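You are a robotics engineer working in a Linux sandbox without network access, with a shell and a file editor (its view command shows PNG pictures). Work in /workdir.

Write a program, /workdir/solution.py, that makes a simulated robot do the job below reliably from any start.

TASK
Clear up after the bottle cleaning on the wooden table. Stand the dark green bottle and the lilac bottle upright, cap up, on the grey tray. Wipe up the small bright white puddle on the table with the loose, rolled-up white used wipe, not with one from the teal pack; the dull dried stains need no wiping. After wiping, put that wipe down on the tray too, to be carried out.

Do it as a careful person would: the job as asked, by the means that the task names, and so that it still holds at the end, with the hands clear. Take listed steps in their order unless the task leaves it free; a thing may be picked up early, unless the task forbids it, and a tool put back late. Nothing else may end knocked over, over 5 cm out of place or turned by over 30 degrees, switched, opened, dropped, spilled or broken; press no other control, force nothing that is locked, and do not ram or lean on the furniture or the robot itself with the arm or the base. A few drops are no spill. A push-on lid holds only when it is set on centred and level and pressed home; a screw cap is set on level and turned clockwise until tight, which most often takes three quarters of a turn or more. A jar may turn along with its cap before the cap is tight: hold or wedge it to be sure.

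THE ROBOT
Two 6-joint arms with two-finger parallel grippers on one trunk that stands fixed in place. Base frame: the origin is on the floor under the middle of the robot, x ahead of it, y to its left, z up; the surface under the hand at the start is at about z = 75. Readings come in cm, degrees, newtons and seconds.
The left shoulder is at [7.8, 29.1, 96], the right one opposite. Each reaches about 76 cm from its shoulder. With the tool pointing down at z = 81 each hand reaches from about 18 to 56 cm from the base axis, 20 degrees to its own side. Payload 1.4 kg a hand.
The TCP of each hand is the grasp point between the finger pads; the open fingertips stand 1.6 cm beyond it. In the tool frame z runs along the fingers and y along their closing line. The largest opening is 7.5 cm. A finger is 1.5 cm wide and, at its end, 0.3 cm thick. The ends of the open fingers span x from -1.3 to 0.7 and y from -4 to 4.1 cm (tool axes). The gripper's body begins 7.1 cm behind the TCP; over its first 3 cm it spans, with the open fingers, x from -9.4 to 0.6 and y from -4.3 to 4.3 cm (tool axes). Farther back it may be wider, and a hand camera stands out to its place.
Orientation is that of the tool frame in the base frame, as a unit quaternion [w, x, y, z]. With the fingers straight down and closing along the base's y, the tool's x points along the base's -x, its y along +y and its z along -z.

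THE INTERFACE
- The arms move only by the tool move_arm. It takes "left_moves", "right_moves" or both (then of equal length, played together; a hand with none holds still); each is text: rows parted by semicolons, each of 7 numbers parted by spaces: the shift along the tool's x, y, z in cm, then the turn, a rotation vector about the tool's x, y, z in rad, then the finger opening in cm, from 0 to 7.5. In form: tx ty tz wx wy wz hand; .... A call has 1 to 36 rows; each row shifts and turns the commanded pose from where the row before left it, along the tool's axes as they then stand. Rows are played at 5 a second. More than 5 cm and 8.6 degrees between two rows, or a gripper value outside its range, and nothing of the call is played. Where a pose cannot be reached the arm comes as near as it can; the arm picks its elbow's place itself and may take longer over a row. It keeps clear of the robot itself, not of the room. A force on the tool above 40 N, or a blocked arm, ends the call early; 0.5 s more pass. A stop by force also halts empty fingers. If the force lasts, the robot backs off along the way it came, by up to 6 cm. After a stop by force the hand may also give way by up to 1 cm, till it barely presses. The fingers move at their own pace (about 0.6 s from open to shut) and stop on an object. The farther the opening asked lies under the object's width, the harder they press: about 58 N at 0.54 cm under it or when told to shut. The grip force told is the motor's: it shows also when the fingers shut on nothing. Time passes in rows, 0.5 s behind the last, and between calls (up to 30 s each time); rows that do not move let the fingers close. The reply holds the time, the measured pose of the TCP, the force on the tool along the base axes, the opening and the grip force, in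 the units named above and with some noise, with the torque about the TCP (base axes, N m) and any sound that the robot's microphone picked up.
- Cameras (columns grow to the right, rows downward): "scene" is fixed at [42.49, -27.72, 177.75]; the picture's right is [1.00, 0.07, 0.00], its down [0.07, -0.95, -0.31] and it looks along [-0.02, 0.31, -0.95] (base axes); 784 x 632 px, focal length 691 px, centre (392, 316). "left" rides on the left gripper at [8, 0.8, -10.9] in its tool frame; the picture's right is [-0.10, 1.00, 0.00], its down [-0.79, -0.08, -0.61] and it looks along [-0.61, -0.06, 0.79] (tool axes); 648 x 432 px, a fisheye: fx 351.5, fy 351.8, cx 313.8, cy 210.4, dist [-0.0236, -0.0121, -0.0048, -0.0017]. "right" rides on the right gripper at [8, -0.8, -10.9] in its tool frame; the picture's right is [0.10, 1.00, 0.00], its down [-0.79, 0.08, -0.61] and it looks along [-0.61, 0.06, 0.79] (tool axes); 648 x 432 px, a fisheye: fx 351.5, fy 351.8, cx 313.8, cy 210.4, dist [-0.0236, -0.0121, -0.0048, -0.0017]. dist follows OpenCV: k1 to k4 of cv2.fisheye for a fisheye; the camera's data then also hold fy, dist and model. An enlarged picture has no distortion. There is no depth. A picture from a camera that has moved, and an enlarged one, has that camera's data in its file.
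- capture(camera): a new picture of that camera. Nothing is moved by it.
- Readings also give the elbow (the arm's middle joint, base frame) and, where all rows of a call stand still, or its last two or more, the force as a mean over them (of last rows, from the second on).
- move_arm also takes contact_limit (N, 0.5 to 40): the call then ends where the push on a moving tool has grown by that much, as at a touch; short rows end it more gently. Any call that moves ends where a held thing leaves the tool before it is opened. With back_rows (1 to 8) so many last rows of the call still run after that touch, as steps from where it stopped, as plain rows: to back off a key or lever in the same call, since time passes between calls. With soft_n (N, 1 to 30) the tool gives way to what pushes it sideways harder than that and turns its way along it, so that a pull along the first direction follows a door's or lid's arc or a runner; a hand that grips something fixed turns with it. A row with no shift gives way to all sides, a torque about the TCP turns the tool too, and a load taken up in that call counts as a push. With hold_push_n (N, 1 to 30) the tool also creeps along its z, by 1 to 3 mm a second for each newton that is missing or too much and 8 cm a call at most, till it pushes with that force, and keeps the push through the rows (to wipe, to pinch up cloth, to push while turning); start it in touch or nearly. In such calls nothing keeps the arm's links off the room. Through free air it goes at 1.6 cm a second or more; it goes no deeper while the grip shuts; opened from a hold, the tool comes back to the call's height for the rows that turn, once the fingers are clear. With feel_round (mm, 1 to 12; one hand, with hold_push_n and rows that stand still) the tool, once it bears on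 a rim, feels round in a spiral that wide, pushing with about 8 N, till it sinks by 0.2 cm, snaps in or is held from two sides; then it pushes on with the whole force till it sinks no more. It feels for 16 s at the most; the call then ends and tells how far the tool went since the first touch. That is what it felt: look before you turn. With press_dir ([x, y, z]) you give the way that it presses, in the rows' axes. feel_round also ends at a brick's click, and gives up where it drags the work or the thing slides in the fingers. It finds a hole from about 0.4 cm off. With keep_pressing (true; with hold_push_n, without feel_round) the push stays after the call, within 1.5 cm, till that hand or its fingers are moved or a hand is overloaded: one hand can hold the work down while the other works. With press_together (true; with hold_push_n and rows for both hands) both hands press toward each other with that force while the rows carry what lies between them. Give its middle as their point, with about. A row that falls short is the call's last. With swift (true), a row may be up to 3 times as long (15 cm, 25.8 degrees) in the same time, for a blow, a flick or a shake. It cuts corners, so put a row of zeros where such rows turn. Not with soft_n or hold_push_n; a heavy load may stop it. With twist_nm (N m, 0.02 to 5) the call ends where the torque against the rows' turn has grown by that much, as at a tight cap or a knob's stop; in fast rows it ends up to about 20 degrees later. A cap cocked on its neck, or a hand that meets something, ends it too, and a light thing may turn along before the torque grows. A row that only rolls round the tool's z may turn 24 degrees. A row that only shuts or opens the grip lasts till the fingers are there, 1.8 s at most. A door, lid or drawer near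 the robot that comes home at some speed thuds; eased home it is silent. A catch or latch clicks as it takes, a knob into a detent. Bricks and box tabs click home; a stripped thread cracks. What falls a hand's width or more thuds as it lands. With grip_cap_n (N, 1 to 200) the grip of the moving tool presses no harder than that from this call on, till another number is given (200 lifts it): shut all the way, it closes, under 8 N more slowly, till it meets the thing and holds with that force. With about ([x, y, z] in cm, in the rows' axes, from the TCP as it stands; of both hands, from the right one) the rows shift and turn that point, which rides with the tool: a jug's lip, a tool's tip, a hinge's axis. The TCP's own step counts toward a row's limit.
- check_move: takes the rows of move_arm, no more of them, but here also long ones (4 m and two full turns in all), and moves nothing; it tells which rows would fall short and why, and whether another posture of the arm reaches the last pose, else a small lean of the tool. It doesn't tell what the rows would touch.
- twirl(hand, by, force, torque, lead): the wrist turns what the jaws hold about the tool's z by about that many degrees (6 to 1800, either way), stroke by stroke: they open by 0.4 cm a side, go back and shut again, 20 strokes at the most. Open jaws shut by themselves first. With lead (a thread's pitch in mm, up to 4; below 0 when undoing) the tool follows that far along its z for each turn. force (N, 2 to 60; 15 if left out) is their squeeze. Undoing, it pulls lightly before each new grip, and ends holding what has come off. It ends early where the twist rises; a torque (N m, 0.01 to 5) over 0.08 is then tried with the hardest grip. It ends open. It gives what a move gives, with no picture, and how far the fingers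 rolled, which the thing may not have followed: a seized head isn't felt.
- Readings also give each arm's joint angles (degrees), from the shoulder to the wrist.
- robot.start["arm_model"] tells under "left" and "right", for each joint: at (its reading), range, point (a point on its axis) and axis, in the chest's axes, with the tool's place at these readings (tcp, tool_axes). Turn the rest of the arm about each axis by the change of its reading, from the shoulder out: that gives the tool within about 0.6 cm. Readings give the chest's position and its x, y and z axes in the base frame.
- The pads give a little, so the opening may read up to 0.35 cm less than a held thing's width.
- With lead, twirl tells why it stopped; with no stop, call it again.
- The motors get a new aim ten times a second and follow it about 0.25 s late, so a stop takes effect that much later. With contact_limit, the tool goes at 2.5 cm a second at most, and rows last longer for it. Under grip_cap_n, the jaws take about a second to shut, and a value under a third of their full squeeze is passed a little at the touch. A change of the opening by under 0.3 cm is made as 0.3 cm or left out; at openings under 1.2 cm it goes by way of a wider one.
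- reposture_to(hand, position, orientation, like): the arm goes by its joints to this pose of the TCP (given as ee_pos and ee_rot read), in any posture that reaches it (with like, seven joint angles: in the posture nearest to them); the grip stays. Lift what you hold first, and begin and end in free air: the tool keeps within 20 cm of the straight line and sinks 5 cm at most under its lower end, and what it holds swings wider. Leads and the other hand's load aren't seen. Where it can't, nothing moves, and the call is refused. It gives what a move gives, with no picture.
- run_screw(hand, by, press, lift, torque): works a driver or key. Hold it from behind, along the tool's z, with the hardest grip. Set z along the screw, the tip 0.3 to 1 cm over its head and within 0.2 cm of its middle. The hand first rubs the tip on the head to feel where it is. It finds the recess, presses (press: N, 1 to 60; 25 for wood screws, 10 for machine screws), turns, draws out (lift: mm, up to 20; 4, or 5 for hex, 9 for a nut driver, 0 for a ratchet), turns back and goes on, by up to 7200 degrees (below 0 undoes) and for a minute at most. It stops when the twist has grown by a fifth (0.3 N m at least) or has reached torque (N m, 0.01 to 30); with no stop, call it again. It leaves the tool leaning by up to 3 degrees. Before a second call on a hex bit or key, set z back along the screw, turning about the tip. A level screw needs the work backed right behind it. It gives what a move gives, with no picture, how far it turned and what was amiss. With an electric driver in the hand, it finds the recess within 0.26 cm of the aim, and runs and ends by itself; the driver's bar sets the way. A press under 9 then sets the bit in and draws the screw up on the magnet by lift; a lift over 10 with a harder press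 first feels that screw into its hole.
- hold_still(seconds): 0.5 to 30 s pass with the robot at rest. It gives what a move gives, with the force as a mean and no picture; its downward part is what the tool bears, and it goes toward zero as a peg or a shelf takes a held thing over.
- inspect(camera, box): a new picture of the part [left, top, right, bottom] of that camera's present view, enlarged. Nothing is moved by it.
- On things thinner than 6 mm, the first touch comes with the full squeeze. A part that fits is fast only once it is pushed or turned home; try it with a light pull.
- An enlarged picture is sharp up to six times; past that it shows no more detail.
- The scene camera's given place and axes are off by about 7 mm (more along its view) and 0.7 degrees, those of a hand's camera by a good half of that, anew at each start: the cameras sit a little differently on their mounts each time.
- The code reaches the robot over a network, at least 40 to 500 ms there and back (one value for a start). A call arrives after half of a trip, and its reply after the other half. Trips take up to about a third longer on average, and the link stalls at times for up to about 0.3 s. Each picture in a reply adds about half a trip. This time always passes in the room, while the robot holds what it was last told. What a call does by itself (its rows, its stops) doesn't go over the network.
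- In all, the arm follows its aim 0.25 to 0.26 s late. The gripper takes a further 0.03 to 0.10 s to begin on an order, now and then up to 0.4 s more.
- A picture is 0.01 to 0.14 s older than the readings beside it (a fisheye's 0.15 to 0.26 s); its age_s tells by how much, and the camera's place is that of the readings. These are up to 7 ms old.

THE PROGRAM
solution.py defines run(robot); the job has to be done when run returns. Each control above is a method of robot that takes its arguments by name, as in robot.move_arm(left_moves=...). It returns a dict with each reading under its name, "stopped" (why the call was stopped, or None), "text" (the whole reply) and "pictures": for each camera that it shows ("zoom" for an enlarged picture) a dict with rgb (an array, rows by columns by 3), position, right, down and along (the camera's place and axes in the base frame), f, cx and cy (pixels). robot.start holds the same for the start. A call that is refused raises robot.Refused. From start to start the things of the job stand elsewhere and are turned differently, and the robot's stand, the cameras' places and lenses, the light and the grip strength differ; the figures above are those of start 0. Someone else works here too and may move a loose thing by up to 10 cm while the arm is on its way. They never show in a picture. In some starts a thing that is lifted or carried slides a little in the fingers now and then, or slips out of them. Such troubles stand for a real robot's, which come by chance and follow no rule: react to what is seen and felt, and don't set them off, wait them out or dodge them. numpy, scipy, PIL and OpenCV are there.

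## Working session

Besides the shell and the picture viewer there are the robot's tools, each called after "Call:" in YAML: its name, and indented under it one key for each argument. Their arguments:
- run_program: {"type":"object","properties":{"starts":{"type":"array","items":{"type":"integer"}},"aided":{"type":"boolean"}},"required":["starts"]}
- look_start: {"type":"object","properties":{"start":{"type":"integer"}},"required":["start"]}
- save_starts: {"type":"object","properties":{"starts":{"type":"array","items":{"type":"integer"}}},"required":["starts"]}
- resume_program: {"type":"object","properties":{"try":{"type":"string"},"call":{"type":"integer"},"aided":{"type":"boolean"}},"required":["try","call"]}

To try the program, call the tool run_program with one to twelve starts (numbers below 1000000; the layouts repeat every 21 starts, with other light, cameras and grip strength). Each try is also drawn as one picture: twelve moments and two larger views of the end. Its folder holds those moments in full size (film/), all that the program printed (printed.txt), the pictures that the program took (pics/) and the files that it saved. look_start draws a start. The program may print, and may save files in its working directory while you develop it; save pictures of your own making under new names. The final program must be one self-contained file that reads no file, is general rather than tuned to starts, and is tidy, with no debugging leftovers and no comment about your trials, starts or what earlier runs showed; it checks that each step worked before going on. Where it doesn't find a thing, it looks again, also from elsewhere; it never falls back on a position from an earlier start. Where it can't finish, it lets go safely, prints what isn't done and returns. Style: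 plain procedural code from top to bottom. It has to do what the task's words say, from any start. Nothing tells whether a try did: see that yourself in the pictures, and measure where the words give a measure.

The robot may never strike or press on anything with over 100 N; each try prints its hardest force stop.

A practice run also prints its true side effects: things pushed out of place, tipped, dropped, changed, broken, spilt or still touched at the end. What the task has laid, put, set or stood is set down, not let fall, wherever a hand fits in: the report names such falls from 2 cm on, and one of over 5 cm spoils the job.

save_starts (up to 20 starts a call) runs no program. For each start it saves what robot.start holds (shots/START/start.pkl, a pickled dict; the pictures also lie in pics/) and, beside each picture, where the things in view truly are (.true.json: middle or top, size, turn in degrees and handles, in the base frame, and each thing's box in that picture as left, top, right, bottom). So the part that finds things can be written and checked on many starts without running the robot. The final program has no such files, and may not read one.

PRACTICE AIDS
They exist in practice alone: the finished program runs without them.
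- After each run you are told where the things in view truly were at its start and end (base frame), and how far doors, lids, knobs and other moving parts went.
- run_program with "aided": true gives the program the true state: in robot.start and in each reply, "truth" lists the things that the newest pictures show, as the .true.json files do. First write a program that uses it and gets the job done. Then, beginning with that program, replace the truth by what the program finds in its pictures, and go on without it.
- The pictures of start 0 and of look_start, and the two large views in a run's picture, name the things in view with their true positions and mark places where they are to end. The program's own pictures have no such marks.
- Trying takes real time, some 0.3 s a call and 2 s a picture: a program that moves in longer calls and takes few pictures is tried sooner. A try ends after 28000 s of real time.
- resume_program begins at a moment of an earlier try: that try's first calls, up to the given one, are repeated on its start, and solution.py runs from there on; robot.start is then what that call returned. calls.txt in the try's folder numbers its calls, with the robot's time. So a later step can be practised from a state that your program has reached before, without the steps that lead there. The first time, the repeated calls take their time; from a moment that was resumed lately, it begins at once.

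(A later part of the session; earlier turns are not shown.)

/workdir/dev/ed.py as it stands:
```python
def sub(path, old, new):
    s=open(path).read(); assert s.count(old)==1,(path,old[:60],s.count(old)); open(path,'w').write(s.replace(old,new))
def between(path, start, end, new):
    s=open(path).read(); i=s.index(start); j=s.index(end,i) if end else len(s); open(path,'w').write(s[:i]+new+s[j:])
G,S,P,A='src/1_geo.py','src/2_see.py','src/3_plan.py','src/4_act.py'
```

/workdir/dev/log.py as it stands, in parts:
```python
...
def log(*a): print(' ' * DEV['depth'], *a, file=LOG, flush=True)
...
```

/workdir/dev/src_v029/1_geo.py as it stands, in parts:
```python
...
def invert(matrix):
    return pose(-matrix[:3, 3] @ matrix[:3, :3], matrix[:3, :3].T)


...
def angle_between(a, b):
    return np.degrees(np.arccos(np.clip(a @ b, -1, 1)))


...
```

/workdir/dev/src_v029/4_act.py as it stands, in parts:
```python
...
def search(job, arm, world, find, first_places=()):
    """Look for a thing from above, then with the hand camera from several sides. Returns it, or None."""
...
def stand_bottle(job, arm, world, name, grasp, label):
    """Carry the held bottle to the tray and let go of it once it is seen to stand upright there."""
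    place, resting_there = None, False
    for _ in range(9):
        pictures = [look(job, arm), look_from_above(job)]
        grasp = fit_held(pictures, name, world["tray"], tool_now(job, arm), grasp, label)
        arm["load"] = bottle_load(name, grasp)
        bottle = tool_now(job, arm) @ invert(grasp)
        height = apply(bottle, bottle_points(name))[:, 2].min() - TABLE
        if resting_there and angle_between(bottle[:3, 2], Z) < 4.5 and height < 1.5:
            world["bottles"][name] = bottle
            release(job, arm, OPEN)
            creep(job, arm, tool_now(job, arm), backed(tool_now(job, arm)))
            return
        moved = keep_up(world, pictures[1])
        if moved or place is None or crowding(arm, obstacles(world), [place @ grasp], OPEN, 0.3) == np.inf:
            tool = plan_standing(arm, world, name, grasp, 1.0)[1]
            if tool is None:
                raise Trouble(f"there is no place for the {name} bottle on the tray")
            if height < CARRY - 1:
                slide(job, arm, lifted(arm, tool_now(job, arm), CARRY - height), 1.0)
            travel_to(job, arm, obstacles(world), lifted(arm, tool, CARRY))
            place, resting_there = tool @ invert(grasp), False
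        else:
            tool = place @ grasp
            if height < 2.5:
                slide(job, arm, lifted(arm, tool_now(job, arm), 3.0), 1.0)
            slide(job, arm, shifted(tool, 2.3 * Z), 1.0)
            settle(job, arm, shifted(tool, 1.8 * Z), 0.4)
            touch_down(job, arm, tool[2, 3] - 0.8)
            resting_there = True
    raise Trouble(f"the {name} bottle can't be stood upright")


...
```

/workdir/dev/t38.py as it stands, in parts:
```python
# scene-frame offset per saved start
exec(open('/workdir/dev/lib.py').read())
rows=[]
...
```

Call:
run_program:
  starts: [52,67,50,235,280,236]

```text
start 52: the program ran to its end; ended at 428 s after 242 calls; force stops 0; side effects: none; picture: runs/030_start52/film.png
truly, at the start (base frame, cm): dark green bottle middle [57.3, 14.1, 77.0], turned 166.0 degrees; tray top [40.0, -20.0, 75.4], turned 0.0 degrees; lilac bottle middle [46.4, 33.6, 82.3], turned -160.0 degrees; used wet wipe middle [32.0, 20.2, 75.9], its own corners [[27.1, 21.9, 76.6], [28.8, 20.8, 76.5], [29.5, 22.0, 75.1], [27.2, 23.1, 75.4]], 11% lying open; lilac bottle's flip lid middle [46.4, 33.6, 89.9], turned to -0.0 degrees (shut 0.0, open 150.0); bottle tray middle [40.0, -20.0, 76.1], turned 0.0 degrees; dark green bottle's flip lid middle [59.4, 22.1, 77.0], turned to -0.0 degrees (shut 0.0, open 150.0); dark red bottle's flip lid middle [68.6, 37.5, 91.2], turned to -0.0 degrees (shut 0.0, open 150.0); dark red bottle middle [68.6, 37.5, 83.0], turned -14.0 degrees
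truly, at the end (base frame, cm): dark green bottle middle [51.5, -23.4, 83.4], turned 58.0 degrees; tray top [40.0, -20.0, 75.4], turned 0.0 degrees; lilac bottle middle [31.7, -25.6, 82.7], turned -165.0 degrees; used wet wipe middle [36.3, -16.3, 76.4], its own corners [[31.5, -18.1, 76.3], [33.3, -17.3, 75.8], [34.4, -18.3, 75.9], [31.2, -16.7, 75.4]], 13% lying open; lilac bottle's flip lid middle [31.7, -25.6, 90.3], turned to -0.0 degrees (shut 0.0, open 150.0); dark green bottle's flip lid middle [51.5, -23.4, 91.6], turned to -0.0 degrees (shut 0.0, open 150.0); small trash bin middle [53.0, -50.0, 83.1], turned -60.0 degrees; bottle tray middle [40.0, -20.0, 76.1], turned 0.0 degrees
truly, parts that move: lilac bottle's flip lid turns from 0 (shut) to 150 (open) degrees: -0 at the start, -0 to -0 on the way, -0 at the end; dark green bottle's flip lid turns from 0 (shut) to 150 (open) degrees: -0 at the start, -0 to -0 on the way, -0 at the end; dark red bottle's flip lid turns from 0 (shut) to 150 (open) degrees: -0 at the start, -0 to -0 on the way, -0 at the end; white bottle's flip lid turns from 0 (shut) to 150 (open) degrees: -0 at the start, -0 to -0 on the way, -0 at the end; beige bottle's flip lid turns from 0 (shut) to 150 (open) degrees: -0 at the start, -0 to -0 on the way, -0 at the end
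Trouble: what the hand held has slipped out
The job is done.

start 67: the program ran to its end; ended at 575 s after 320 calls; force stops 0; side effects: none; picture: runs/030_start67/film.png
truly, at the start (base frame, cm): dark green bottle middle [57.3, 14.1, 77.0], turned 166.0 degrees; tray top [40.0, -20.0, 75.4], turned 0.0 degrees; lilac bottle middle [45.7, 12.6, 82.3], turned -87.0 degrees; used wet wipe middle [32.0, 20.2, 75.9], its own corners [[27.1, 21.9, 76.6], [28.8, 20.8, 76.5], [29.5, 22.0, 75.1], [27.2, 23.1, 75.4]], 11% lying open; bottle tray middle [40.0, -20.0, 76.1], turned 0.0 degrees; lilac bottle's flip lid middle [45.7, 12.6, 89.9], turned to -0.0 degrees (shut 0.0, open 150.0)
truly, at the end (base frame, cm): dark green bottle middle [35.3, -26.4, 83.4], turned 31.0 degrees; tray top [40.0, -19.9, 75.4], turned 0.0 degrees; lilac bottle middle [43.4, -14.7, 82.7], turned -151.0 degrees; used wet wipe middle [33.5, -13.5, 76.7], its own corners [[38.5, -12.0, 76.4], [36.4, -12.1, 76.6], [35.5, -11.7, 76.4], [38.1, -12.0, 75.4]], 9% lying open; dark green bottle's flip lid middle [35.3, -26.4, 91.6], turned to -0.0 degrees (shut 0.0, open 150.0); lilac bottle's flip lid middle [43.4, -14.7, 90.3], turned to -0.0 degrees (shut 0.0, open 150.0); small trash bin middle [53.0, -50.0, 83.1], turned -60.0 degrees; bottle tray middle [40.0, -19.9, 76.1], turned 0.0 degrees
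truly, parts that move: lilac bottle's flip lid turns from 0 (shut) to 150 (open) degrees: -0 at the start, -0 to -0 on the way, -0 at the end; dark green bottle's flip lid turns from 0 (shut) to 150 (open) degrees: -0 at the start, -0 to -0 on the way, -0 at the end; dark red bottle's flip lid turns from 0 (shut) to 150 (open) degrees: -0 at the start, -0 to -0 on the way, -0 at the end; white bottle's flip lid turns from 0 (shut) to 150 (open) degrees: -0 at the start, -0 to -0 on the way, -0 at the end
Trouble: the green bottle can't be stood upright
Trouble: what the hand held has slipped out
The job is done.

start 50: the program ran to its end; ended at 452 s after 323 calls; force stops 0; side effects: none; picture: runs/030_start50/film.png
truly, at the start (base frame, cm): dark green bottle middle [57.3, 14.1, 77.0], turned 166.0 degrees; tray top [40.0, -20.0, 75.4], turned 0.0 degrees; lilac bottle middle [39.5, 32.6, 82.3], turned 66.0 degrees; used wet wipe middle [32.0, 20.2, 75.9], its own corners [[27.1, 21.9, 76.6], [28.8, 20.8, 76.5], [29.5, 22.0, 75.1], [27.2, 23.1, 75.4]], 11% lying open; lilac bottle's flip lid middle [39.5, 32.6, 89.9], turned to -0.0 degrees (shut 0.0, open 150.0); bottle tray middle [40.0, -20.0, 76.1], turned 0.0 degrees; dark green bottle's flip lid middle [59.4, 22.1, 77.0], turned to -0.0 degrees (shut 0.0, open 150.0); dark red bottle's flip lid middle [68.6, 37.5, 91.2], turned to -0.0 degrees (shut 0.0, open 150.0); dark red bottle middle [68.6, 37.5, 83.0], turned -14.0 degrees
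truly, at the end (base frame, cm): dark green bottle middle [27.7, -28.0, 83.4], turned -17.0 degrees; tray top [40.0, -20.0, 75.4], turned 0.0 degrees; lilac bottle middle [40.3, -13.7, 82.7], turned 32.0 degrees; used wet wipe middle [36.9, -1.8, 77.0], its own corners [[40.9, 0.9, 75.9], [38.9, 0.6, 76.1], [36.3, 1.2, 75.0], [40.6, 1.3, 75.0]], 13% lying open; dark green bottle's flip lid middle [27.7, -28.1, 91.6], turned to -0.0 degrees (shut 0.0, open 150.0); lilac bottle's flip lid middle [40.3, -13.7, 90.3], turned to -0.0 degrees (shut 0.0, open 150.0); small trash bin middle [53.0, -50.0, 83.1], turned -60.0 degrees; bottle tray middle [40.0, -20.0, 76.1], turned 0.0 degrees
truly, parts that move: lilac bottle's flip lid turns from 0 (shut) to 150 (open) degrees: -0 at the start, -0 to -0 on the way, -0 at the end; dark green bottle's flip lid turns from 0 (shut) to 150 (open) degrees: -0 at the start, -0 to -0 on the way, -0 at the end; dark red bottle's flip lid turns from 0 (shut) to 150 (open) degrees: -0 at the start, -0 to -0 on the way, -0 at the end; white bottle's flip lid turns from 0 (shut) to 150 (open) degrees: -0 at the start, -0 to -0 on the way, -0 at the end
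Trouble: the green bottle can't be stood upright
Trouble: what the hand held has slipped out
Trouble: the wipe is no longer where it was
Trouble: the wipe is no longer where it was
Trouble: the wipe is no longer where it was
Trouble: the wipe is no longer where it was
Trouble: the wipe is no longer where it was
Not done: the wipe does not lie on the tray.

start 235: the program ran to its end; ended at 353 s after 233 calls; force stops 0; side effects: none; picture: runs/030_start235/film.png
truly, at the start (base frame, cm): dark green bottle middle [57.3, 14.1, 77.0], turned 166.0 degrees; tray top [40.0, -20.0, 75.4], turned 0.0 degrees; lilac bottle middle [45.7, 12.6, 82.3], turned -87.0 degrees; used wet wipe middle [32.0, 20.2, 75.9], its own corners [[27.1, 21.9, 76.6], [28.8, 20.8, 76.5], [29.5, 22.0, 75.1], [27.2, 23.1, 75.4]], 11% lying open; lilac bottle's flip lid middle [45.7, 12.6, 89.9], turned to -0.0 degrees (shut 0.0, open 150.0); bottle tray middle [40.0, -20.0, 76.1], turned 0.0 degrees; dark green bottle's flip lid middle [59.4, 22.1, 77.0], turned to -0.0 degrees (shut 0.0, open 150.0); dark red bottle's flip lid middle [68.6, 37.5, 91.2], turned to -0.0 degrees (shut 0.0, open 150.0); dark red bottle middle [68.6, 37.5, 83.0], turned -14.0 degrees
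truly, at the end (base frame, cm): dark green bottle middle [29.1, -28.9, 83.4], turned -12.0 degrees; tray top [40.0, -19.8, 75.4], turned 0.0 degrees; lilac bottle middle [43.7, -14.7, 82.7], turned -145.0 degrees; used wet wipe middle [33.9, -12.8, 76.5], its own corners [[38.5, -10.3, 76.5], [36.8, -11.2, 76.2], [36.3, -12.0, 75.4], [38.5, -11.6, 75.5]], 11% lying open; dark green bottle's flip lid middle [29.1, -29.0, 91.6], turned to -0.0 degrees (shut 0.0, open 150.0); lilac bottle's flip lid middle [43.6, -14.7, 90.3], turned to -0.0 degrees (shut 0.0, open 150.0); small trash bin middle [53.0, -50.0, 83.1], turned -60.0 degrees; bottle tray middle [40.0, -19.8, 76.1], turned 0.0 degrees
truly, parts that move: lilac bottle's flip lid turns from 0 (shut) to 150 (open) degrees: -0 at the start, -0 to -0 on the way, -0 at the end; dark green bottle's flip lid turns from 0 (shut) to 150 (open) degrees: -0 at the start, -0 to -0 on the way, -0 at the end; dark red bottle's flip lid turns from 0 (shut) to 150 (open) degrees: -0 at the start, -0 to -0 on the way, -0 at the end; white bottle's flip lid turns from 0 (shut) to 150 (open) degrees: -0 at the start, -0 to -0 on the way, -0 at the end
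Trouble: what the hand held has slipped out
The job is done.

start 280: the program ran to its end; ended at 571 s after 364 calls; force stops 0; side effects: none; picture: runs/030_start280/film.png
truly, at the start (base frame, cm): dark green bottle middle [57.3, 14.1, 77.0], turned 166.0 degrees; tray top [44.6, -16.0, 75.4], turned -8.0 degrees; lilac bottle middle [42.4, 31.9, 82.3], turned -7.0 degrees; used wet wipe middle [32.0, 20.2, 75.9], its own corners [[27.1, 21.9, 76.6], [28.8, 20.8, 76.5], [29.5, 22.0, 75.1], [27.2, 23.1, 75.4]], 11% lying open; lilac bottle's flip lid middle [42.4, 31.9, 89.9], turned to -0.0 degrees (shut 0.0, open 150.0); bottle tray middle [44.6, -16.0, 76.1], turned -8.0 degrees; dark green bottle's flip lid middle [59.4, 22.1, 77.0], turned to -0.0 degrees (shut 0.0, open 150.0); dark red bottle's flip lid middle [68.6, 37.5, 91.2], turned to -0.0 degrees (shut 0.0, open 150.0); dark red bottle middle [68.6, 37.5, 83.0], turned -14.0 degrees
truly, at the end (base frame, cm): dark green bottle middle [42.2, -22.3, 83.4], turned 46.0 degrees; tray top [44.6, -16.0, 75.4], turned -8.0 degrees; lilac bottle middle [49.3, -8.7, 82.7], turned 18.0 degrees; used wet wipe middle [32.7, -1.6, 76.8], its own corners [[33.1, 3.2, 78.5], [32.7, 1.3, 77.8], [30.6, 1.4, 77.5], [30.6, 3.0, 77.8]], 17% lying open; dark green bottle's flip lid middle [42.2, -22.4, 91.6], turned to -0.0 degrees (shut 0.0, open 150.0); small trash bin middle [53.0, -50.0, 83.1], turned -60.0 degrees; bottle tray middle [44.6, -16.0, 76.1], turned -8.0 degrees; lilac bottle's flip lid middle [49.3, -8.7, 90.3], turned to -0.0 degrees (shut 0.0, open 150.0)
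truly, parts that move: lilac bottle's flip lid turns from 0 (shut) to 150 (open) degrees: -0 at the start, -0 to -0 on the way, -0 at the end; dark green bottle's flip lid turns from 0 (shut) to 150 (open) degrees: -0 at the start, -0 to -0 on the way, -0 at the end; dark red bottle's flip lid turns from 0 (shut) to 150 (open) degrees: -0 at the start, -0 to -0 on the way, -0 at the end; white bottle's flip lid turns from 0 (shut) to 150 (open) degrees: -0 at the start, -0 to -0 on the way, -0 at the end
Trouble: the green bottle can't be stood upright
Trouble: what the hand held has slipped out
Not done: the puddle is not wiped up.

start 236: the program ran to its end; ended at 396 s after 263 calls; force stops 0; side effects: none; picture: runs/030_start236/film.png
truly, at the start (base frame, cm): dark green bottle middle [57.3, 9.1, 77.0], turned 166.0 degrees; tray top [40.0, -25.0, 75.4], turned 0.0 degrees; lilac bottle middle [40.9, 20.8, 82.3], turned -20.0 degrees; used wet wipe middle [32.0, 15.2, 75.9], its own corners [[27.1, 16.9, 76.6], [28.8, 15.8, 76.5], [29.5, 17.0, 75.1], [27.2, 18.1, 75.4]], 11% lying open; lilac bottle's flip lid middle [40.9, 20.8, 89.9], turned to -0.0 degrees (shut 0.0, open 150.0); bottle tray middle [40.0, -25.0, 76.1], turned 0.0 degrees; dark green bottle's flip lid middle [59.4, 17.1, 77.0], turned to -0.0 degrees (shut 0.0, open 150.0); dark red bottle's flip lid middle [68.6, 32.5, 91.2], turned to -0.0 degrees (shut 0.0, open 150.0); dark red bottle middle [68.6, 32.5, 83.0], turned -14.0 degrees
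truly, at the end (base frame, cm): dark green bottle middle [34.9, -31.6, 83.4], turned 32.0 degrees; tray top [39.9, -24.8, 75.4], turned 0.0 degrees; lilac bottle middle [42.9, -16.5, 82.7], turned -153.0 degrees; used wet wipe middle [34.3, -19.1, 76.7], its own corners [[38.7, -16.3, 76.4], [36.8, -16.8, 76.8], [35.1, -16.4, 75.4], [37.4, -15.8, 75.5]], 10% lying open; dark green bottle's flip lid middle [34.9, -31.6, 91.6], turned to -0.0 degrees (shut 0.0, open 150.0); lilac bottle's flip lid middle [42.9, -16.4, 90.3], turned to -0.0 degrees (shut 0.0, open 150.0); bottle tray middle [39.9, -24.8, 76.1], turned 0.0 degrees; small trash bin middle [53.0, -55.0, 83.1], turned -60.0 degrees
truly, parts that move: lilac bottle's flip lid turns from 0 (shut) to 150 (open) degrees: -0 at the start, -0 to -0 on the way, -0 at the end; dark green bottle's flip lid turns from 0 (shut) to 150 (open) degrees: -0 at the start, -0 to -0 on the way, -0 at the end; dark red bottle's flip lid turns from 0 (shut) to 150 (open) degrees: -0 at the start, -0 to -0 on the way, -0 at the end; white bottle's flip lid turns from 0 (shut) to 150 (open) degrees: -0 at the start, -0 to -0 on the way, -0 at the end
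Trouble: what the hand held has slipped out
The job is done.
```

```bash
cd /workdir && for s in 67 50 280; do echo "=== $s"; awk '/> stand_bottle/{n++} n==1' runs/030_start$s/log.txt | awk '/> survey/{exit} {print}' | grep -v capture | cut -c1-170 | grep "HELD\|> \|!!\|keep_up" | head -60; done
```

```text
=== 67
 > stand_bottle green
  HELD green change [ 0.    0.   -0.01  0.11 -0.03  0.01] mid [56.55 14.71 81.51] tilt 89.6 true None
  = keep_up False (0.1s)
  > travel
  HELD green change [ 0.06 -0.11  0.03 -0.99 -0.36 -0.  ] mid [ 34.56 -24.57  90.25] tilt 0.7 true None
  = keep_up False (0.1s)
  > touch_down
  HELD green change [-0.01  0.02 -0.    0.17  0.06  0.  ] mid [ 35.56 -26.56  84.65] tilt 2.7 true None
  = keep_up False (0.1s)
  > touch_down
  HELD green change [-0.01  0.04 -0.    0.23  0.08  0.  ] mid [ 35.45 -26.78  84.62] tilt 3.4 true None
  = keep_up False (0.1s)
  > touch_down
  HELD green change [-0.01  0.02  0.    0.16  0.06  0.  ] mid [ 35.46 -26.51  84.69] tilt 2.8 true None
  = keep_up False (0.1s)
  > touch_down
  HELD green change [-0.01  0.01 -0.    0.12  0.04  0.  ] mid [ 35.47 -26.75  84.71] tilt 3.7 true None
  = keep_up False (0.1s)
  > touch_down
  HELD green change [-0.    0.01 -0.    0.05  0.02  0.  ] mid [ 35.37 -26.67  84.64] tilt 3.3 true None
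  = keep_up False (0.1s)
  > touch_down
  HELD green change [-0.01  0.02 -0.    0.08  0.03  0.  ] mid [ 35.37 -26.65  84.72] tilt 3.1 true None
  = keep_up False (0.2s)
  > touch_down
  HELD green change [-0.01  0.01 -0.    0.09  0.03  0.  ] mid [ 35.49 -26.49  84.63] tilt 2.3 true None
  = keep_up False (0.1s)
  > touch_down
  !! stand_bottle the green bottle can't be stood upright
 > let_go
  > touch_down
  > release
=== 50
 > stand_bottle green
  HELD green change [ 0.02  0.01 -0.11  0.69 -0.17  0.09] mid [54.93 14.9  81.67] tilt 89.4 true None
  = keep_up False (0.1s)
  > travel
  HELD green change [-0.11 -0.28 -0.1  -1.75  0.79 -0.02] mid [ 25.54 -26.91  90.33] tilt 1.7 true None
  = keep_up False (0.1s)
  > touch_down
  HELD green change [-0.01 -0.03  0.02 -0.6   0.27 -0.01] mid [ 25.94 -28.51  84.96] tilt 2.3 true None
  = keep_up False (0.1s)
  > touch_down
  HELD green change [-0.03 -0.06  0.02 -0.42  0.19 -0.01] mid [ 25.95 -28.32  84.91] tilt 1.9 true None
  = keep_up False (0.1s)
  > touch_down
  HELD green change [ 0.01  0.02 -0.01  0.18 -0.08  0.  ] mid [ 25.92 -28.43  84.98] tilt 1.7 true None
  = keep_up False (0.1s)
  > touch_down
  HELD green change [ 0.04  0.09 -0.02  0.8  -0.36  0.03] mid [ 25.98 -28.7   84.86] tilt 2.0 true None
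  = keep_up False (0.1s)
  > touch_down
  HELD green change [-0.02 -0.05  0.02 -0.47  0.21 -0.01] mid [ 25.94 -28.37  84.77] tilt 2.1 true None
  = keep_up False (0.1s)
  > touch_down
  HELD green change [-0.01 -0.02  0.   -0.18  0.08 -0.  ] mid [ 26.09 -28.06  85.27] tilt 0.9 true None
  = keep_up False (0.1s)
  > touch_down
  HELD green change [-0.   -0.    0.   -0.01  0.01 -0.  ] mid [ 26.02 -28.6   84.97] tilt 2.2 true None
  = keep_up False (0.1s)
  > touch_down
  !! stand_bottle the green bottle can't be stood upright
 > let_go
  > touch_down
  > release
=== 280
 > stand_bottle green
  HELD green change [-0.01 -0.    0.01 -0.08  0.02 -0.01] mid [55.56 14.71 81.96] tilt 89.7 true None
  = keep_up False (0.1s)
  > travel
  HELD green change [-0.03  0.08 -0.02  0.79  0.51  0.  ] mid [ 40.34 -20.61  90.16] tilt 1.2 true None
  = keep_up False (0.1s)
  > touch_down
  HELD green change [ 0.02 -0.03  0.01 -0.2  -0.13 -0.  ] mid [ 40.98 -22.27  84.81] tilt 2.4 true None
  = keep_up False (0.1s)
  > touch_down
  HELD green change [ 0.01 -0.01  0.01 -0.18 -0.12  0.  ] mid [ 41.12 -22.25  84.71] tilt 2.8 true None
  = keep_up False (0.1s)
  > touch_down
  HELD green change [-0.01  0.02 -0.01  0.2   0.13  0.  ] mid [ 41.31 -22.46  84.7 ] tilt 2.8 true None
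  = keep_up False (0.1s)
  > touch_down
  HELD green change [-0.03  0.05 -0.    0.32  0.21  0.  ] mid [ 40.95 -22.28  84.74] tilt 2.3 true None
  = keep_up False (0.1s)
  > touch_down
  HELD green change [ 0.04 -0.05  0.03 -0.82 -0.53 -0.  ] mid [ 41.02 -22.18  84.66] tilt 3.3 true None
  = keep_up False (0.1s)
  > touch_down
  HELD green change [0. 0. 0. 0. 0. 0.] mid [ 41.16 -22.48  84.72] tilt 3.4 true None
  = keep_up False (0.1s)
  > touch_down
  HELD green change [ 0.   -0.    0.   -0.02 -0.01 -0.  ] mid [ 41.29 -22.36  84.61] tilt 3.3 true None
  = keep_up False (0.1s)
  > touch_down
  !! stand_bottle the green bottle can't be stood upright
 > let_go
  > touch_down
  > release
```

```bash
cd /workdir && awk '/> stand_bottle/{n++} n==1' runs/030_start50/log.txt | awk '/> survey/{exit} {print}' | cut -c1-150 | head -70; echo ======; awk '/> stand_bottle/{n++} n==1' runs/029_start50/log.txt | awk '/> survey/{exit} {print}' | cut -c1-150 | head -50
```

```text
 > stand_bottle green
  #52 capture {'camera': 'left'}
  #53 capture {'camera': 'scene'}
  = fit_held green P[-0.71  0.11  8.94] z[ 0.92 -0.15 -0.36] y[ 0.16  0.99 -0.  ] (0.8s)
  HELD green change [ 0.02  0.01 -0.11  0.69 -0.17  0.09] mid [54.93 14.9  81.67] tilt 89.4 true None
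  = keep_up False (0.1s)
  #54 t70 n3 [54.57 15.8  84.48] F [11.4 -0.1 -2.7] w 5.83 
  > travel
   #55 t76 n27 [ 26.12 -26.    91.19] F [-0.7  0.  -0.4] w 5.83 
  #56 t77 n1 [ 25.82 -26.22  91.37] F [ 0.  -1.2 -0.2] w 5.83 
  #58 capture {'camera': 'left'}
  #59 capture {'camera': 'scene'}
  = fit_held green P[-0.71  0.1   9.07] z[ 0.91 -0.14 -0.39] y[ 0.16  0.99 -0.  ] (0.9s)
  HELD green change [-0.11 -0.28 -0.1  -1.75  0.79 -0.02] mid [ 25.54 -26.91  90.33] tilt 1.7 true None
  = keep_up False (0.1s)
  #60 t81 n5 [ 26.   -27.26  87.26] F [-4.9  6.3  0.5] w 5.83 
  #61 t82 n1 [ 25.99 -27.34  86.38] F [-7.1 10.9  0.9] w 5.83 
  > touch_down
   #62 t83 n4 [ 26.06 -27.45  85.83] F [-2.1  4.1  2.6] w 5.83 
   #63 t84 n4 [ 26.15 -27.69  85.86] F [-1.9  4.2  2.8] w 5.83 
   #64 t86 n4 [ 26.19 -27.9   85.88] F [-1.5  4.1  3. ] w 5.83 
   #65 t86 n1 [ 26.19 -27.9   85.88] F [0.  2.8 3. ] w 5.83 
   #66 t87 n1 [ 26.19 -27.9   85.88] F [0.1 0.9 1. ] w 5.83 
   #67 t88 n1 [ 26.18 -27.88  85.85] F [-0.2  0.5 -0.2] w 5.83 
   #68 t89 n1 [ 26.19 -27.9   86.01] F [ 0.1  1.3 -1.2] w 5.83 
  #70 capture {'camera': 'left'}
  #71 capture {'camera': 'scene'}
  = fit_held green P[-0.64  0.08  9.06] z[ 0.91 -0.14 -0.4 ] y[ 0.16  0.99 -0.  ] (1.0s)
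  HELD green change [-0.01 -0.03  0.02 -0.6   0.27 -0.01] mid [ 25.94 -28.51  84.96] tilt 2.3 true None
  = keep_up False (0.1s)
  #72 t92 n4 [ 25.75 -27.11  87.35] F [ 1.1 -0.9 -2.9] w 5.83 
  #73 t93 n1 [ 26.15 -27.36  87.67] F [ 2.9 -3.  -2.1] w 5.83 
  #74 t94 n1 [ 26.3  -27.57  87.67] F [0.6 1.2 2.6] w 5.83 
  #75 t95 n1 [ 26.06 -27.36  86.1 ] F [-2.7  6.8  1.2] w 5.83 
  > touch_down
   #76 t96 n4 [ 26.12 -27.48  85.93] F [ 2.3 -2.6  2. ] w 5.83 
   #77 t97 n4 [ 26.19 -27.69  85.81] F [-0.1  1.4  3.8] w 5.83 
   #78 t98 n1 [ 26.18 -27.71  85.93] F [-2.7  5.6  2. ] w 5.83 
  #80 capture {'camera': 'left'}
  #81 capture {'camera': 'scene'}
  = fit_held green P[-0.62  0.08  9.04] z[ 0.9  -0.14 -0.41] y[ 0.16  0.99 -0.  ] (0.9s)
  HELD green change [-0.03 -0.06  0.02 -0.42  0.19 -0.01] mid [ 25.95 -28.32  84.91] tilt 1.9 true None
  = keep_up False (0.1s)
  #82 t102 n4 [ 25.77 -26.87  86.44] F [ 2.8 -4.4 -2.6] w 5.83 
  #83 t102 n1 [ 25.98 -27.14  86.94] F [-1.   3.7 -1.5] w 5.83 
  #84 t103 n1 [ 26.22 -27.51  87.48] F [-4.   6.9 -0.5] w 5.83 
  #85 t104 n1 [ 26.08 -27.5   86.71] F [ 2.6 -3.1 -0.5] w 5.83 
  #86 t105 n1 [ 26.24 -27.55  86.63] F [ 2.3 -1.3  0. ] w 5.83 
  #87 t106 n1 [ 26.14 -27.39  86.11] F [-1.1  1.   0.1] w 5.83 
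  > touch_down
   #88 t107 n4 [ 26.23 -27.64  85.86] F [0.1 0.2 2.7] w 5.83 
   #89 t108 n4 [ 26.24 -27.76  85.91] F [0.1 2.3 4.1] w 5.83 
   #90 t109 n1 [ 26.35 -27.72  85.91] F [-2.4  3.4  3.7] w 5.83 
   #91 t110 n1 [ 26.24 -27.76  85.91] F [ 0.  -0.5  1.7] w 5.83 
   #92 t110 n1 [ 26.15 -27.82  86.02] F [ 1.  -0.4 -0.1] w 5.83 
  #94 capture {'camera': 'left'}
  #95 capture {'camera': 'scene'}
  = fit_held green P[-0.63  0.08  9.04] z[ 0.9  -0.14 -0.4 ] y[ 0.16  0.99 -0.  ] (0.9s)
  HELD green change [ 0.01  0.02 -0.01  0.18 -0.08  0.  ] mid [ 25.92 -28.43  84.98] tilt 1.7 true None
  = keep_up False (0.1s)
  #96 t114 n4 [ 25.69 -26.82  87.07] F [-0.3  0.5 -1.5] w 5.83 
  #97 t115 n1 [ 26.11 -27.24  87.82] F [-7.1  9.7  0. ] w 5.83 
  #98 t116 n1 [ 26.1  -27.43  86.98] F [-1.1  2.6  1.9] w 5.83 
  #99 t116 n1 [ 26.13 -27.48  86.49] F [0.3 1.1 0.5] w 5.83 
  > touch_down
   #100 t118 n4 [ 26.26 -27.7   85.94] F [0.  0.  1.6] w 5.83 
   #101 t119 n4 [ 26.34 -27.89  85.86] F [ 1.9 -1.6  2.8] w 5.83 
   #102 t120 n4 [ 26.37 -28.03  85.87] F [0.8 0.2 4.6] w 5.83 
   #103 t121 n1 [ 26.44 -27.98  85.83] F [-3.3  6.   3.2] w 5.83 
   #104 t122 n1 [ 26.34 -28.04  85.93] F [-1.7  2.4  2.1] w 5.83 
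======
 > stand_bottle green
  #52 capture {'camera': 'left'}
  #53 capture {'camera': 'scene'}
  = fit_held green P[-0.91  0.15  9.09] z[ 0.92 -0.15 -0.35] y[0.17 0.99 0.  ] (0.9s)
  HELD green change [ 0.01  0.02 -0.09  0.65 -0.16  0.1 ] mid [55.59 14.57 82.38] tilt 89.4 true None
  = keep_up False (0.1s)
  #54 t73 n2 [55.26 15.71 84.58] F [-5.1 -0.2 -2.7] w 5.83 
  > travel
   #55 t79 n27 [ 26.25 -25.9   90.97] F [ 3.4 -5.8 -0.7] w 5.81 
  #56 t80 n1 [ 25.98 -26.05  91.07] F [ 0.9  0.1 -2. ] w 5.81 
  #57 t80 n1 [ 25.98 -26.12  91.17] F [ 4.5 -6.  -2.1] w 5.81 
  #58 t81 n1 [ 25.9  -26.12  91.3 ] F [ 5.1 -7.5 -2.7] w 5.81 
  #60 capture {'camera': 'left'}
  #61 capture {'camera': 'scene'}
  = fit_held green P[-0.99  0.15  9.24] z[ 0.9  -0.15 -0.4 ] y[0.17 0.99 0.  ] (1.0s)
  HELD green change [-0.25 -0.56 -0.07 -3.08  1.41 -0.  ] mid [ 25.47 -27.09  90.13] tilt 3.3 true None
  = keep_up False (0.1s)
  #62 t85 n5 [ 25.99 -27.13  88.64] F [-4.8  8.2  0.7] w 5.81 
  #63 t86 n2 [ 26.1  -27.05  86.83] F [-1.6  3.4 -0.5] w 5.81 
  #64 t87 n1 [ 26.18 -27.1   86.53] F [-4.1  7.2  0.6] w 5.81 
  > touch_down
   #65 t88 n4 [ 26.21 -27.14  85.54] F [-2.2  4.3  1.4] w 5.81 
   #66 t90 n4 [ 26.34 -27.4   85.39] F [-0.4  1.6  2.4] w 5.81 
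   #67 t91 n4 [ 26.29 -27.58  85.39] F [-1.3  2.7  3.2] w 5.81 
   #68 t92 n1 [ 26.32 -27.66  85.44] F [-5.7  8.4  3. ] w 5.81 
   #69 t92 n1 [ 26.44 -27.64  85.55] F [-1.3  3.5  0.5] w 5.81 
  #71 capture {'camera': 'left'}
  #72 capture {'camera': 'scene'}
  = fit_held green P[-0.88  0.13  9.23] z[ 0.9  -0.15 -0.42] y[0.17 0.99 0.  ] (0.9s)
  HELD green change [-0.   -0.02  0.02 -0.72  0.33 -0.02] mid [ 26.07 -28.48  84.25] tilt 2.3 true None
  > release
   #73 t96 n3 [ 26.44 -27.64  85.47] F [0.  0.6 0.7] w 6.43 
   #74 t97 n3 [ 26.44 -27.64  85.47] F [0.6 0.4 1.9] w 7.5 
  > creep
   #75 t98 n3 [ 26.84 -25.78  84.97] F [-1.6  2.2 -2. ] w 7.5 
   #76 t99 n1 [ 27.17 -25.77  85.98] F [ 1.5 -3.1 -1.8] w 7.5 
   #77 t100 n3 [ 28.27 -24.02  87.31] F [ 2.6 -6.1 -2.9] w 7.5 
   #78 t101 n3 [ 29.08 -22.11  88.06] F [ 4.  -5.4 -1.6] w 7.5 
   #79 t103 n3 [ 29.5  -20.21  88.74] F [ 0.9 -2.7 -2.1] w 7.5 
   #80 t104 n3 [ 30.76 -18.36  89.86] F [ 3.5 -4.7 -1.6] w 7.5 
```

```bash
cd /workdir && cat > /tmp/h.py <<'EOF'
import glob,re,numpy as np
for r in ('015','016','021','022','023','029','030'):
    out={'green':[],'lilac':[]}
    for f in sorted(glob.glob(f'/workdir/runs/{r}_start*/log.txt')):
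        td=False
        for l in open(f):
            if '> stand_bottle' in l: td=False; got=False
            if '> touch_down' in l: td=True
            m=re.search(r'HELD (\w+).*mid \[(.*?)\] tilt',l)
            if m and td and not got:
                out[m[1]].append('%s:%.1f'%(f.split('start')[1].split('/')[0],float(m[2].split()[2])-83.4)); got=True
    for k,v in out.items(): print(r,k,' '.join(v))
EOF
python /tmp/h.py; for r in 023_start50 029_start50 030_start50 023_start67 030_start67 029_start280 030_start280; do echo $r; grep -h "CAL\|= find_bottle green\|last_look green" runs/$r/log.txt | head -3 | cut -c1-160; done
```

```text
015 green 12:1.0 13:0.8 14:0.9 15:0.6 16:0.6 17:0.6 18:0.1 19:0.5 20:1.1 22:0.2 23:1.1 7:0.4
015 lilac 12:0.6 13:0.2 14:0.0 15:0.2 16:0.1 17:0.0 18:0.2 19:0.1 20:0.1 22:0.7 23:0.7 7:0.4
016 green 16:0.5 17:0.3 18:0.5 20:0.7 24:0.4 25:0.6 26:1.0 27:0.8 28:0.3 29:0.1 30:0.5 31:0.9
016 lilac 16:0.3 17:0.1 18:0.4 20:0.4 24:0.0 25:0.4 26:0.5 27:0.5 28:0.7 29:0.7 30:0.3 31:0.7
021 green 39:0.3 40:0.2 41:0.7 42:0.4 43:0.1 44:0.5 46:0.4 47:1.0 51:0.4 58:0.2 72:0.9 79:0.7
021 lilac 39:0.4 40:0.1 41:0.6 42:0.1 43:0.2 44:-0.1 46:0.3 47:0.1 51:0.6 58:0.3 72:0.5 79:0.2
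022 green 112:0.5 114:0.5 117:0.2 118:0.8 119:0.1 120:0.4 121:0.2 122:0.6 123:0.2 124:0.5 125:0.7 142:-0.4
022 lilac 112:0.3 114:0.6 117:0.5 118:0.5 119:0.3 120:0.1 121:0.6 122:0.1 123:0.4 124:0.3 125:0.8 142:0.6
023 green 45:0.4 48:0.7 49:1.2 50:0.6 52:0.8 54:0.8 55:0.5 56:0.4 64:0.3 65:-0.1 67:1.2 93:0.1
023 lilac 45:0.5 48:0.1 49:0.1 52:0.5 54:0.4 55:0.9 56:0.2 64:0.1 65:0.3 67:0.2 93:0.6
029 green 205:0.5 227:0.2 229:1.0 232:0.8 235:0.8 236:0.4 240:1.1 253:0.3 259:0.5 280:1.0 289:0.0 50:0.8
029 lilac 205:0.6 227:0.4 229:0.2 232:0.4 235:0.1 236:0.8 240:1.0 253:-0.1 259:0.8 280:0.2 289:0.5 50:0.2
030 green 235:0.8 236:1.8 280:1.4 50:1.6 52:0.3 67:1.2
030 lilac 235:0.1 236:0.4 280:0.2 50:0.2 52:0.4 67:0.2
023_start50
 CAL 7 base [ 0.3   0.98  0.49  0.18 -0.65  0.02] off [-0.58  0.99 -0.31  0.66 -1.11 -0.72] lens [ 0.68  0.22  0.23 -0.31 -0.43  1.14]
  = find_bottle green P[54.55  7.13 76.99] z[0.26 0.97 0.  ] y[-0.97  0.26  0.  ] (0.3s)
 = last_look green P[54.56  6.78 76.99] z[0.24 0.97 0.  ] y[-0.97  0.24  0.  ] (6.2s)
029_start50
 CAL 7 base [ 0.27  0.88  0.46  0.12 -0.61  0.01] off [-0.55  0.86 -0.43  0.88 -1.04 -0.71] lens [ 0.67  0.2   0.28 -0.3  -0.35  1.13]
  = find_bottle green P[54.56  7.17 76.99] z[0.26 0.97 0.  ] y[-0.97  0.26  0.  ] (0.3s)
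 = last_look green P[54.51  6.67 76.99] z[0.25 0.97 0.  ] y[-0.97  0.25  0.  ] (3.2s)
030_start50
 CAL 7 base [-1.15  0.94  1.23  0.11  0.03  0.05] off [-0.46  0.98 -0.5   0.29 -0.89 -0.68] lens [ 0.64  0.21  0.48 -0.25 -0.42  1.07]
  = find_bottle green P[54.55  7.16 76.99] z[0.26 0.96 0.  ] y[-0.96  0.26  0.  ] (0.3s)
 = last_look green P[54.28  6.91 76.99] z[0.25 0.97 0.  ] y[-0.97  0.25  0.  ] (3.6s)
023_start67
 CAL 7 base [ 2.1  -0.71 -0.04 -0.04 -0.53 -0.03] off [-0.12  0.83 -0.33  3.34  2.7  -1.34] lens [ 0.35  0.71 -0.52 -0.17 -0.25  1.78]
  = find_bottle green P[55.82  6.75 76.99] z[0.24 0.97 0.  ] y[-0.97  0.24  0.  ] (0.3s)
 = last_look green P[55.79  6.98 76.99] z[0.24 0.97 0.  ] y[-0.97  0.24  0.  ] (10.5s)
030_start67
 CAL 7 base [ 2.04 -0.93  0.11 -0.16 -0.52 -0.02] off [-0.09  0.97 -0.3   3.19  2.77 -1.33] lens [ 0.39  0.72 -0.52 -0.18 -0.27  1.75]
  = find_bottle green P[55.8   6.84 76.99] z[0.24 0.97 0.  ] y[-0.97  0.24  0.  ] (0.3s)
 = last_look green P[55.69  6.89 76.99] z[0.24 0.97 0.  ] y[-0.97  0.24  0.  ] (5.1s)
029_start280
 CAL 7 base [-0.74  0.44  0.76  0.01 -0.13 -0.07] off [ 0.97  1.47 -1.46  0.3   2.13 -1.54] lens [-0.25  0.64  0.38  0.36  0.26  2.5 ]
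  = find_bottle green P[54.89  6.9  76.99] z[0.27 0.96 0.  ] y[-0.96  0.27  0.  ] (0.8s)
 = last_look green P[54.87  6.72 76.99] z[0.25 0.97 0.  ] y[-0.97  0.25  0.  ] (4.8s)
030_start280
 CAL 7 base [-0.75  0.61  0.77  0.08 -0.1  -0.09] off [ 1.01  1.43 -1.73  0.56  2.05 -1.53] lens [-0.23  0.62  0.52  0.35  0.27  2.5 ]
  = find_bottle green P[54.95  6.97 76.99] z[0.26 0.97 0.  ] y[-0.97  0.26  0.  ] (0.3s)
 = last_look green P[54.93  6.73 76.99] z[0.25 0.97 0.  ] y[-0.97  0.25  0.  ] (3.7s)
```

```bash
cd /workdir && cat > /tmp/e.py <<'EOF'
import sys; sys.path.insert(0,'/workdir/dev')
from ed import *
sub(A,'''    """Carry the held bottle to the tray and let go of it once it is seen to stand upright there."""
    place, resting_there = None, False
''','''    """Carry the held bottle to the tray and let go of it once it is felt and seen to stand upright there.

    The more often it comes to rest a little higher than expected, the more the touch is believed.
    """
    place, touches = None, 0
''')
sub(A,'''        if resting_there and angle_between(bottle[:3, 2], Z) < 4.5 and height < 1.5:''','''        if touches and angle_between(bottle[:3, 2], Z) < 4.5 and height < 1.5 + 0.4 * touches:''')
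sub(A,'''            place, resting_there = tool @ invert(grasp), False''','''            place, touches = tool @ invert(grasp), 0''')
sub(A,'''            resting_there = True
''','''            touches += 1
''')
EOF
python /tmp/e.py; for s in 50 280; do echo == $s; grep -n "CASE\|SLIP\|find_wipe\|find_smears\|!!\|> rub\|> lay\|> pick_wipe\|> survey" runs/030_start$s/log.txt | cut -c1-130 | tail -32; ls runs/030_start$s/pics/*.png | tail -4; done
```

```text
== 50
391:  = find_wipe [36.44 -0.39 76.2 ] 9.8x3.1 yaw -153 (0.1s)
393: = find_wipe [36.44 -0.39 76.2 ] 9.8x3.1 yaw -153 (0.1s)
394: > pick_wipe
399:  = find_wipe None (0.1s)
400:  !! pick_wipe the wipe is no longer where it was
403: > survey
412:  = find_wipe [36.4  -0.41 76.2 ] 9.7x3.1 yaw -153 (0.1s)
414: = find_wipe [36.4  -0.41 76.2 ] 9.7x3.1 yaw -153 (0.1s)
415: > pick_wipe
420:  = find_wipe None (0.1s)
421:  !! pick_wipe the wipe is no longer where it was
424: > survey
433:  = find_wipe [36.41 -0.4  76.2 ] 9.7x3.1 yaw -153 (0.1s)
435: = find_wipe [36.41 -0.4  76.2 ] 9.7x3.1 yaw -153 (0.1s)
436: > pick_wipe
442:  = find_wipe None (0.1s)
443:  !! pick_wipe the wipe is no longer where it was
446: > survey
455:  = find_wipe [36.4  -0.41 76.2 ] 9.7x3.1 yaw -153 (0.1s)
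457: = find_wipe [36.4  -0.41 76.2 ] 9.7x3.1 yaw -153 (0.1s)
458: > pick_wipe
463:  = find_wipe None (0.1s)
464:  !! pick_wipe the wipe is no longer where it was
467: > survey
476:  = find_wipe [36.4  -0.41 76.2 ] 9.7x3.1 yaw -153 (0.1s)
478: = find_wipe [36.4  -0.41 76.2 ] 9.7x3.1 yaw -153 (0.1s)
479: > pick_wipe
484:  = find_wipe None (0.1s)
485:  !! pick_wipe the wipe is no longer where it was
488: > survey
497:  = find_wipe [36.41 -0.4  76.2 ] 9.7x3.1 yaw -153 (0.1s)
499: = find_wipe [36.41 -0.4  76.2 ] 9.7x3.1 yaw -153 (0.1s)
runs/030_start50/pics/346_left.png
runs/030_start50/pics/349_scene.png
runs/030_start50/pics/353_left.png
runs/030_start50/pics/356_scene.png
== 280
209: > survey
221:  = find_wipe [31.03 20.61 76.2 ] 11.8x3.2 yaw 156 (0.1s)
288: > survey
297:  = find_wipe [31.03 20.61 76.2 ] 11.8x3.2 yaw 156 (0.1s)
300: = find_wipe [31.03 20.61 76.2 ] 11.8x3.2 yaw 156 (0.1s)
301: > pick_wipe
305:  = find_wipe [31.49 20.57 76.2 ] 10.4x2.7 yaw 159 (0.1s)
324: > rub
351: = find_smears None (0.0s)
355: = find_smears n=550 (0.0s)
356: > rub
374: = find_smears None (0.0s)
378: = find_smears n=388 (0.0s)
379: > rub
397: = find_smears None (0.0s)
401: = find_smears n=311 (0.0s)
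402: > rub
420: = find_smears None (0.0s)
424: = find_smears n=399 (0.0s)
425: > rub
443: = find_smears None (0.0s)
447: = find_smears n=346 (0.0s)
448: > rub
466: = find_smears None (0.0s)
470: = find_smears n=355 (0.0s)
471: > lay_wipe
474:   SLIP at [32.07 -0.56 92.04]
478:   !! travel what the hand held has slipped out
479:  !! lay_wipe what the hand held has slipped out
485: > survey
494:  = find_wipe [32.06 -5.06 76.2 ] 4.8x3.2 yaw 169 (0.1s)
496: = find_wipe [32.06 -5.06 76.2 ] 4.8x3.2 yaw 169 (0.1s)
runs/030_start280/pics/371_left.png
runs/030_start280/pics/386_scene.png
runs/030_start280/pics/389_left.png
runs/030_start280/pics/398_scene.png
```

```bash
cd /workdir && ls runs/030_start280/pics/*.png | tail -22 | xargs -n1 basename | tr '\n' ' '; python - <<'EOF'
import cv2,numpy as np,glob
R='/workdir/runs/'
l280=sorted(glob.glob(R+'030_start280/pics/*_left.png')); s280=sorted(glob.glob(R+'030_start280/pics/*_scene.png'))
fs=[R+'030_start50/pics/356_scene.png',R+'030_start50/pics/353_left.png',s280[-1],s280[-7],l280[-7],l280[-2]]
print(fs)
t=[cv2.resize(cv2.imread(f),(650,480)) for f in fs]
cv2.imwrite('/workdir/dev/t.png',np.vstack([np.hstack(t[:3]),np.hstack(t[3:])]))
EOF
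```

```text
215_left.png 218_left.png 219_scene.png 224_left.png 225_scene.png 234_left.png 235_scene.png 250_scene.png 253_left.png 296_scene.png 299_left.png 314_scene.png 317_left.png 332_scene.png 335_left.png 350_scene.png 353_left.png 368_scene.png 371_left.png 386_scene.png 389_left.png 398_scene.png ['/workdir/runs/030_start50/pics/356_scene.png', '/workdir/runs/030_start50/pics/353_left.png', '/workdir/runs/030_start280/pics/398_scene.png', '/workdir/runs/030_start280/pics/296_scene.png', '/workdir/runs/030_start280/pics/253_left.png', '/workdir/runs/030_start280/pics/371_left.png']
```

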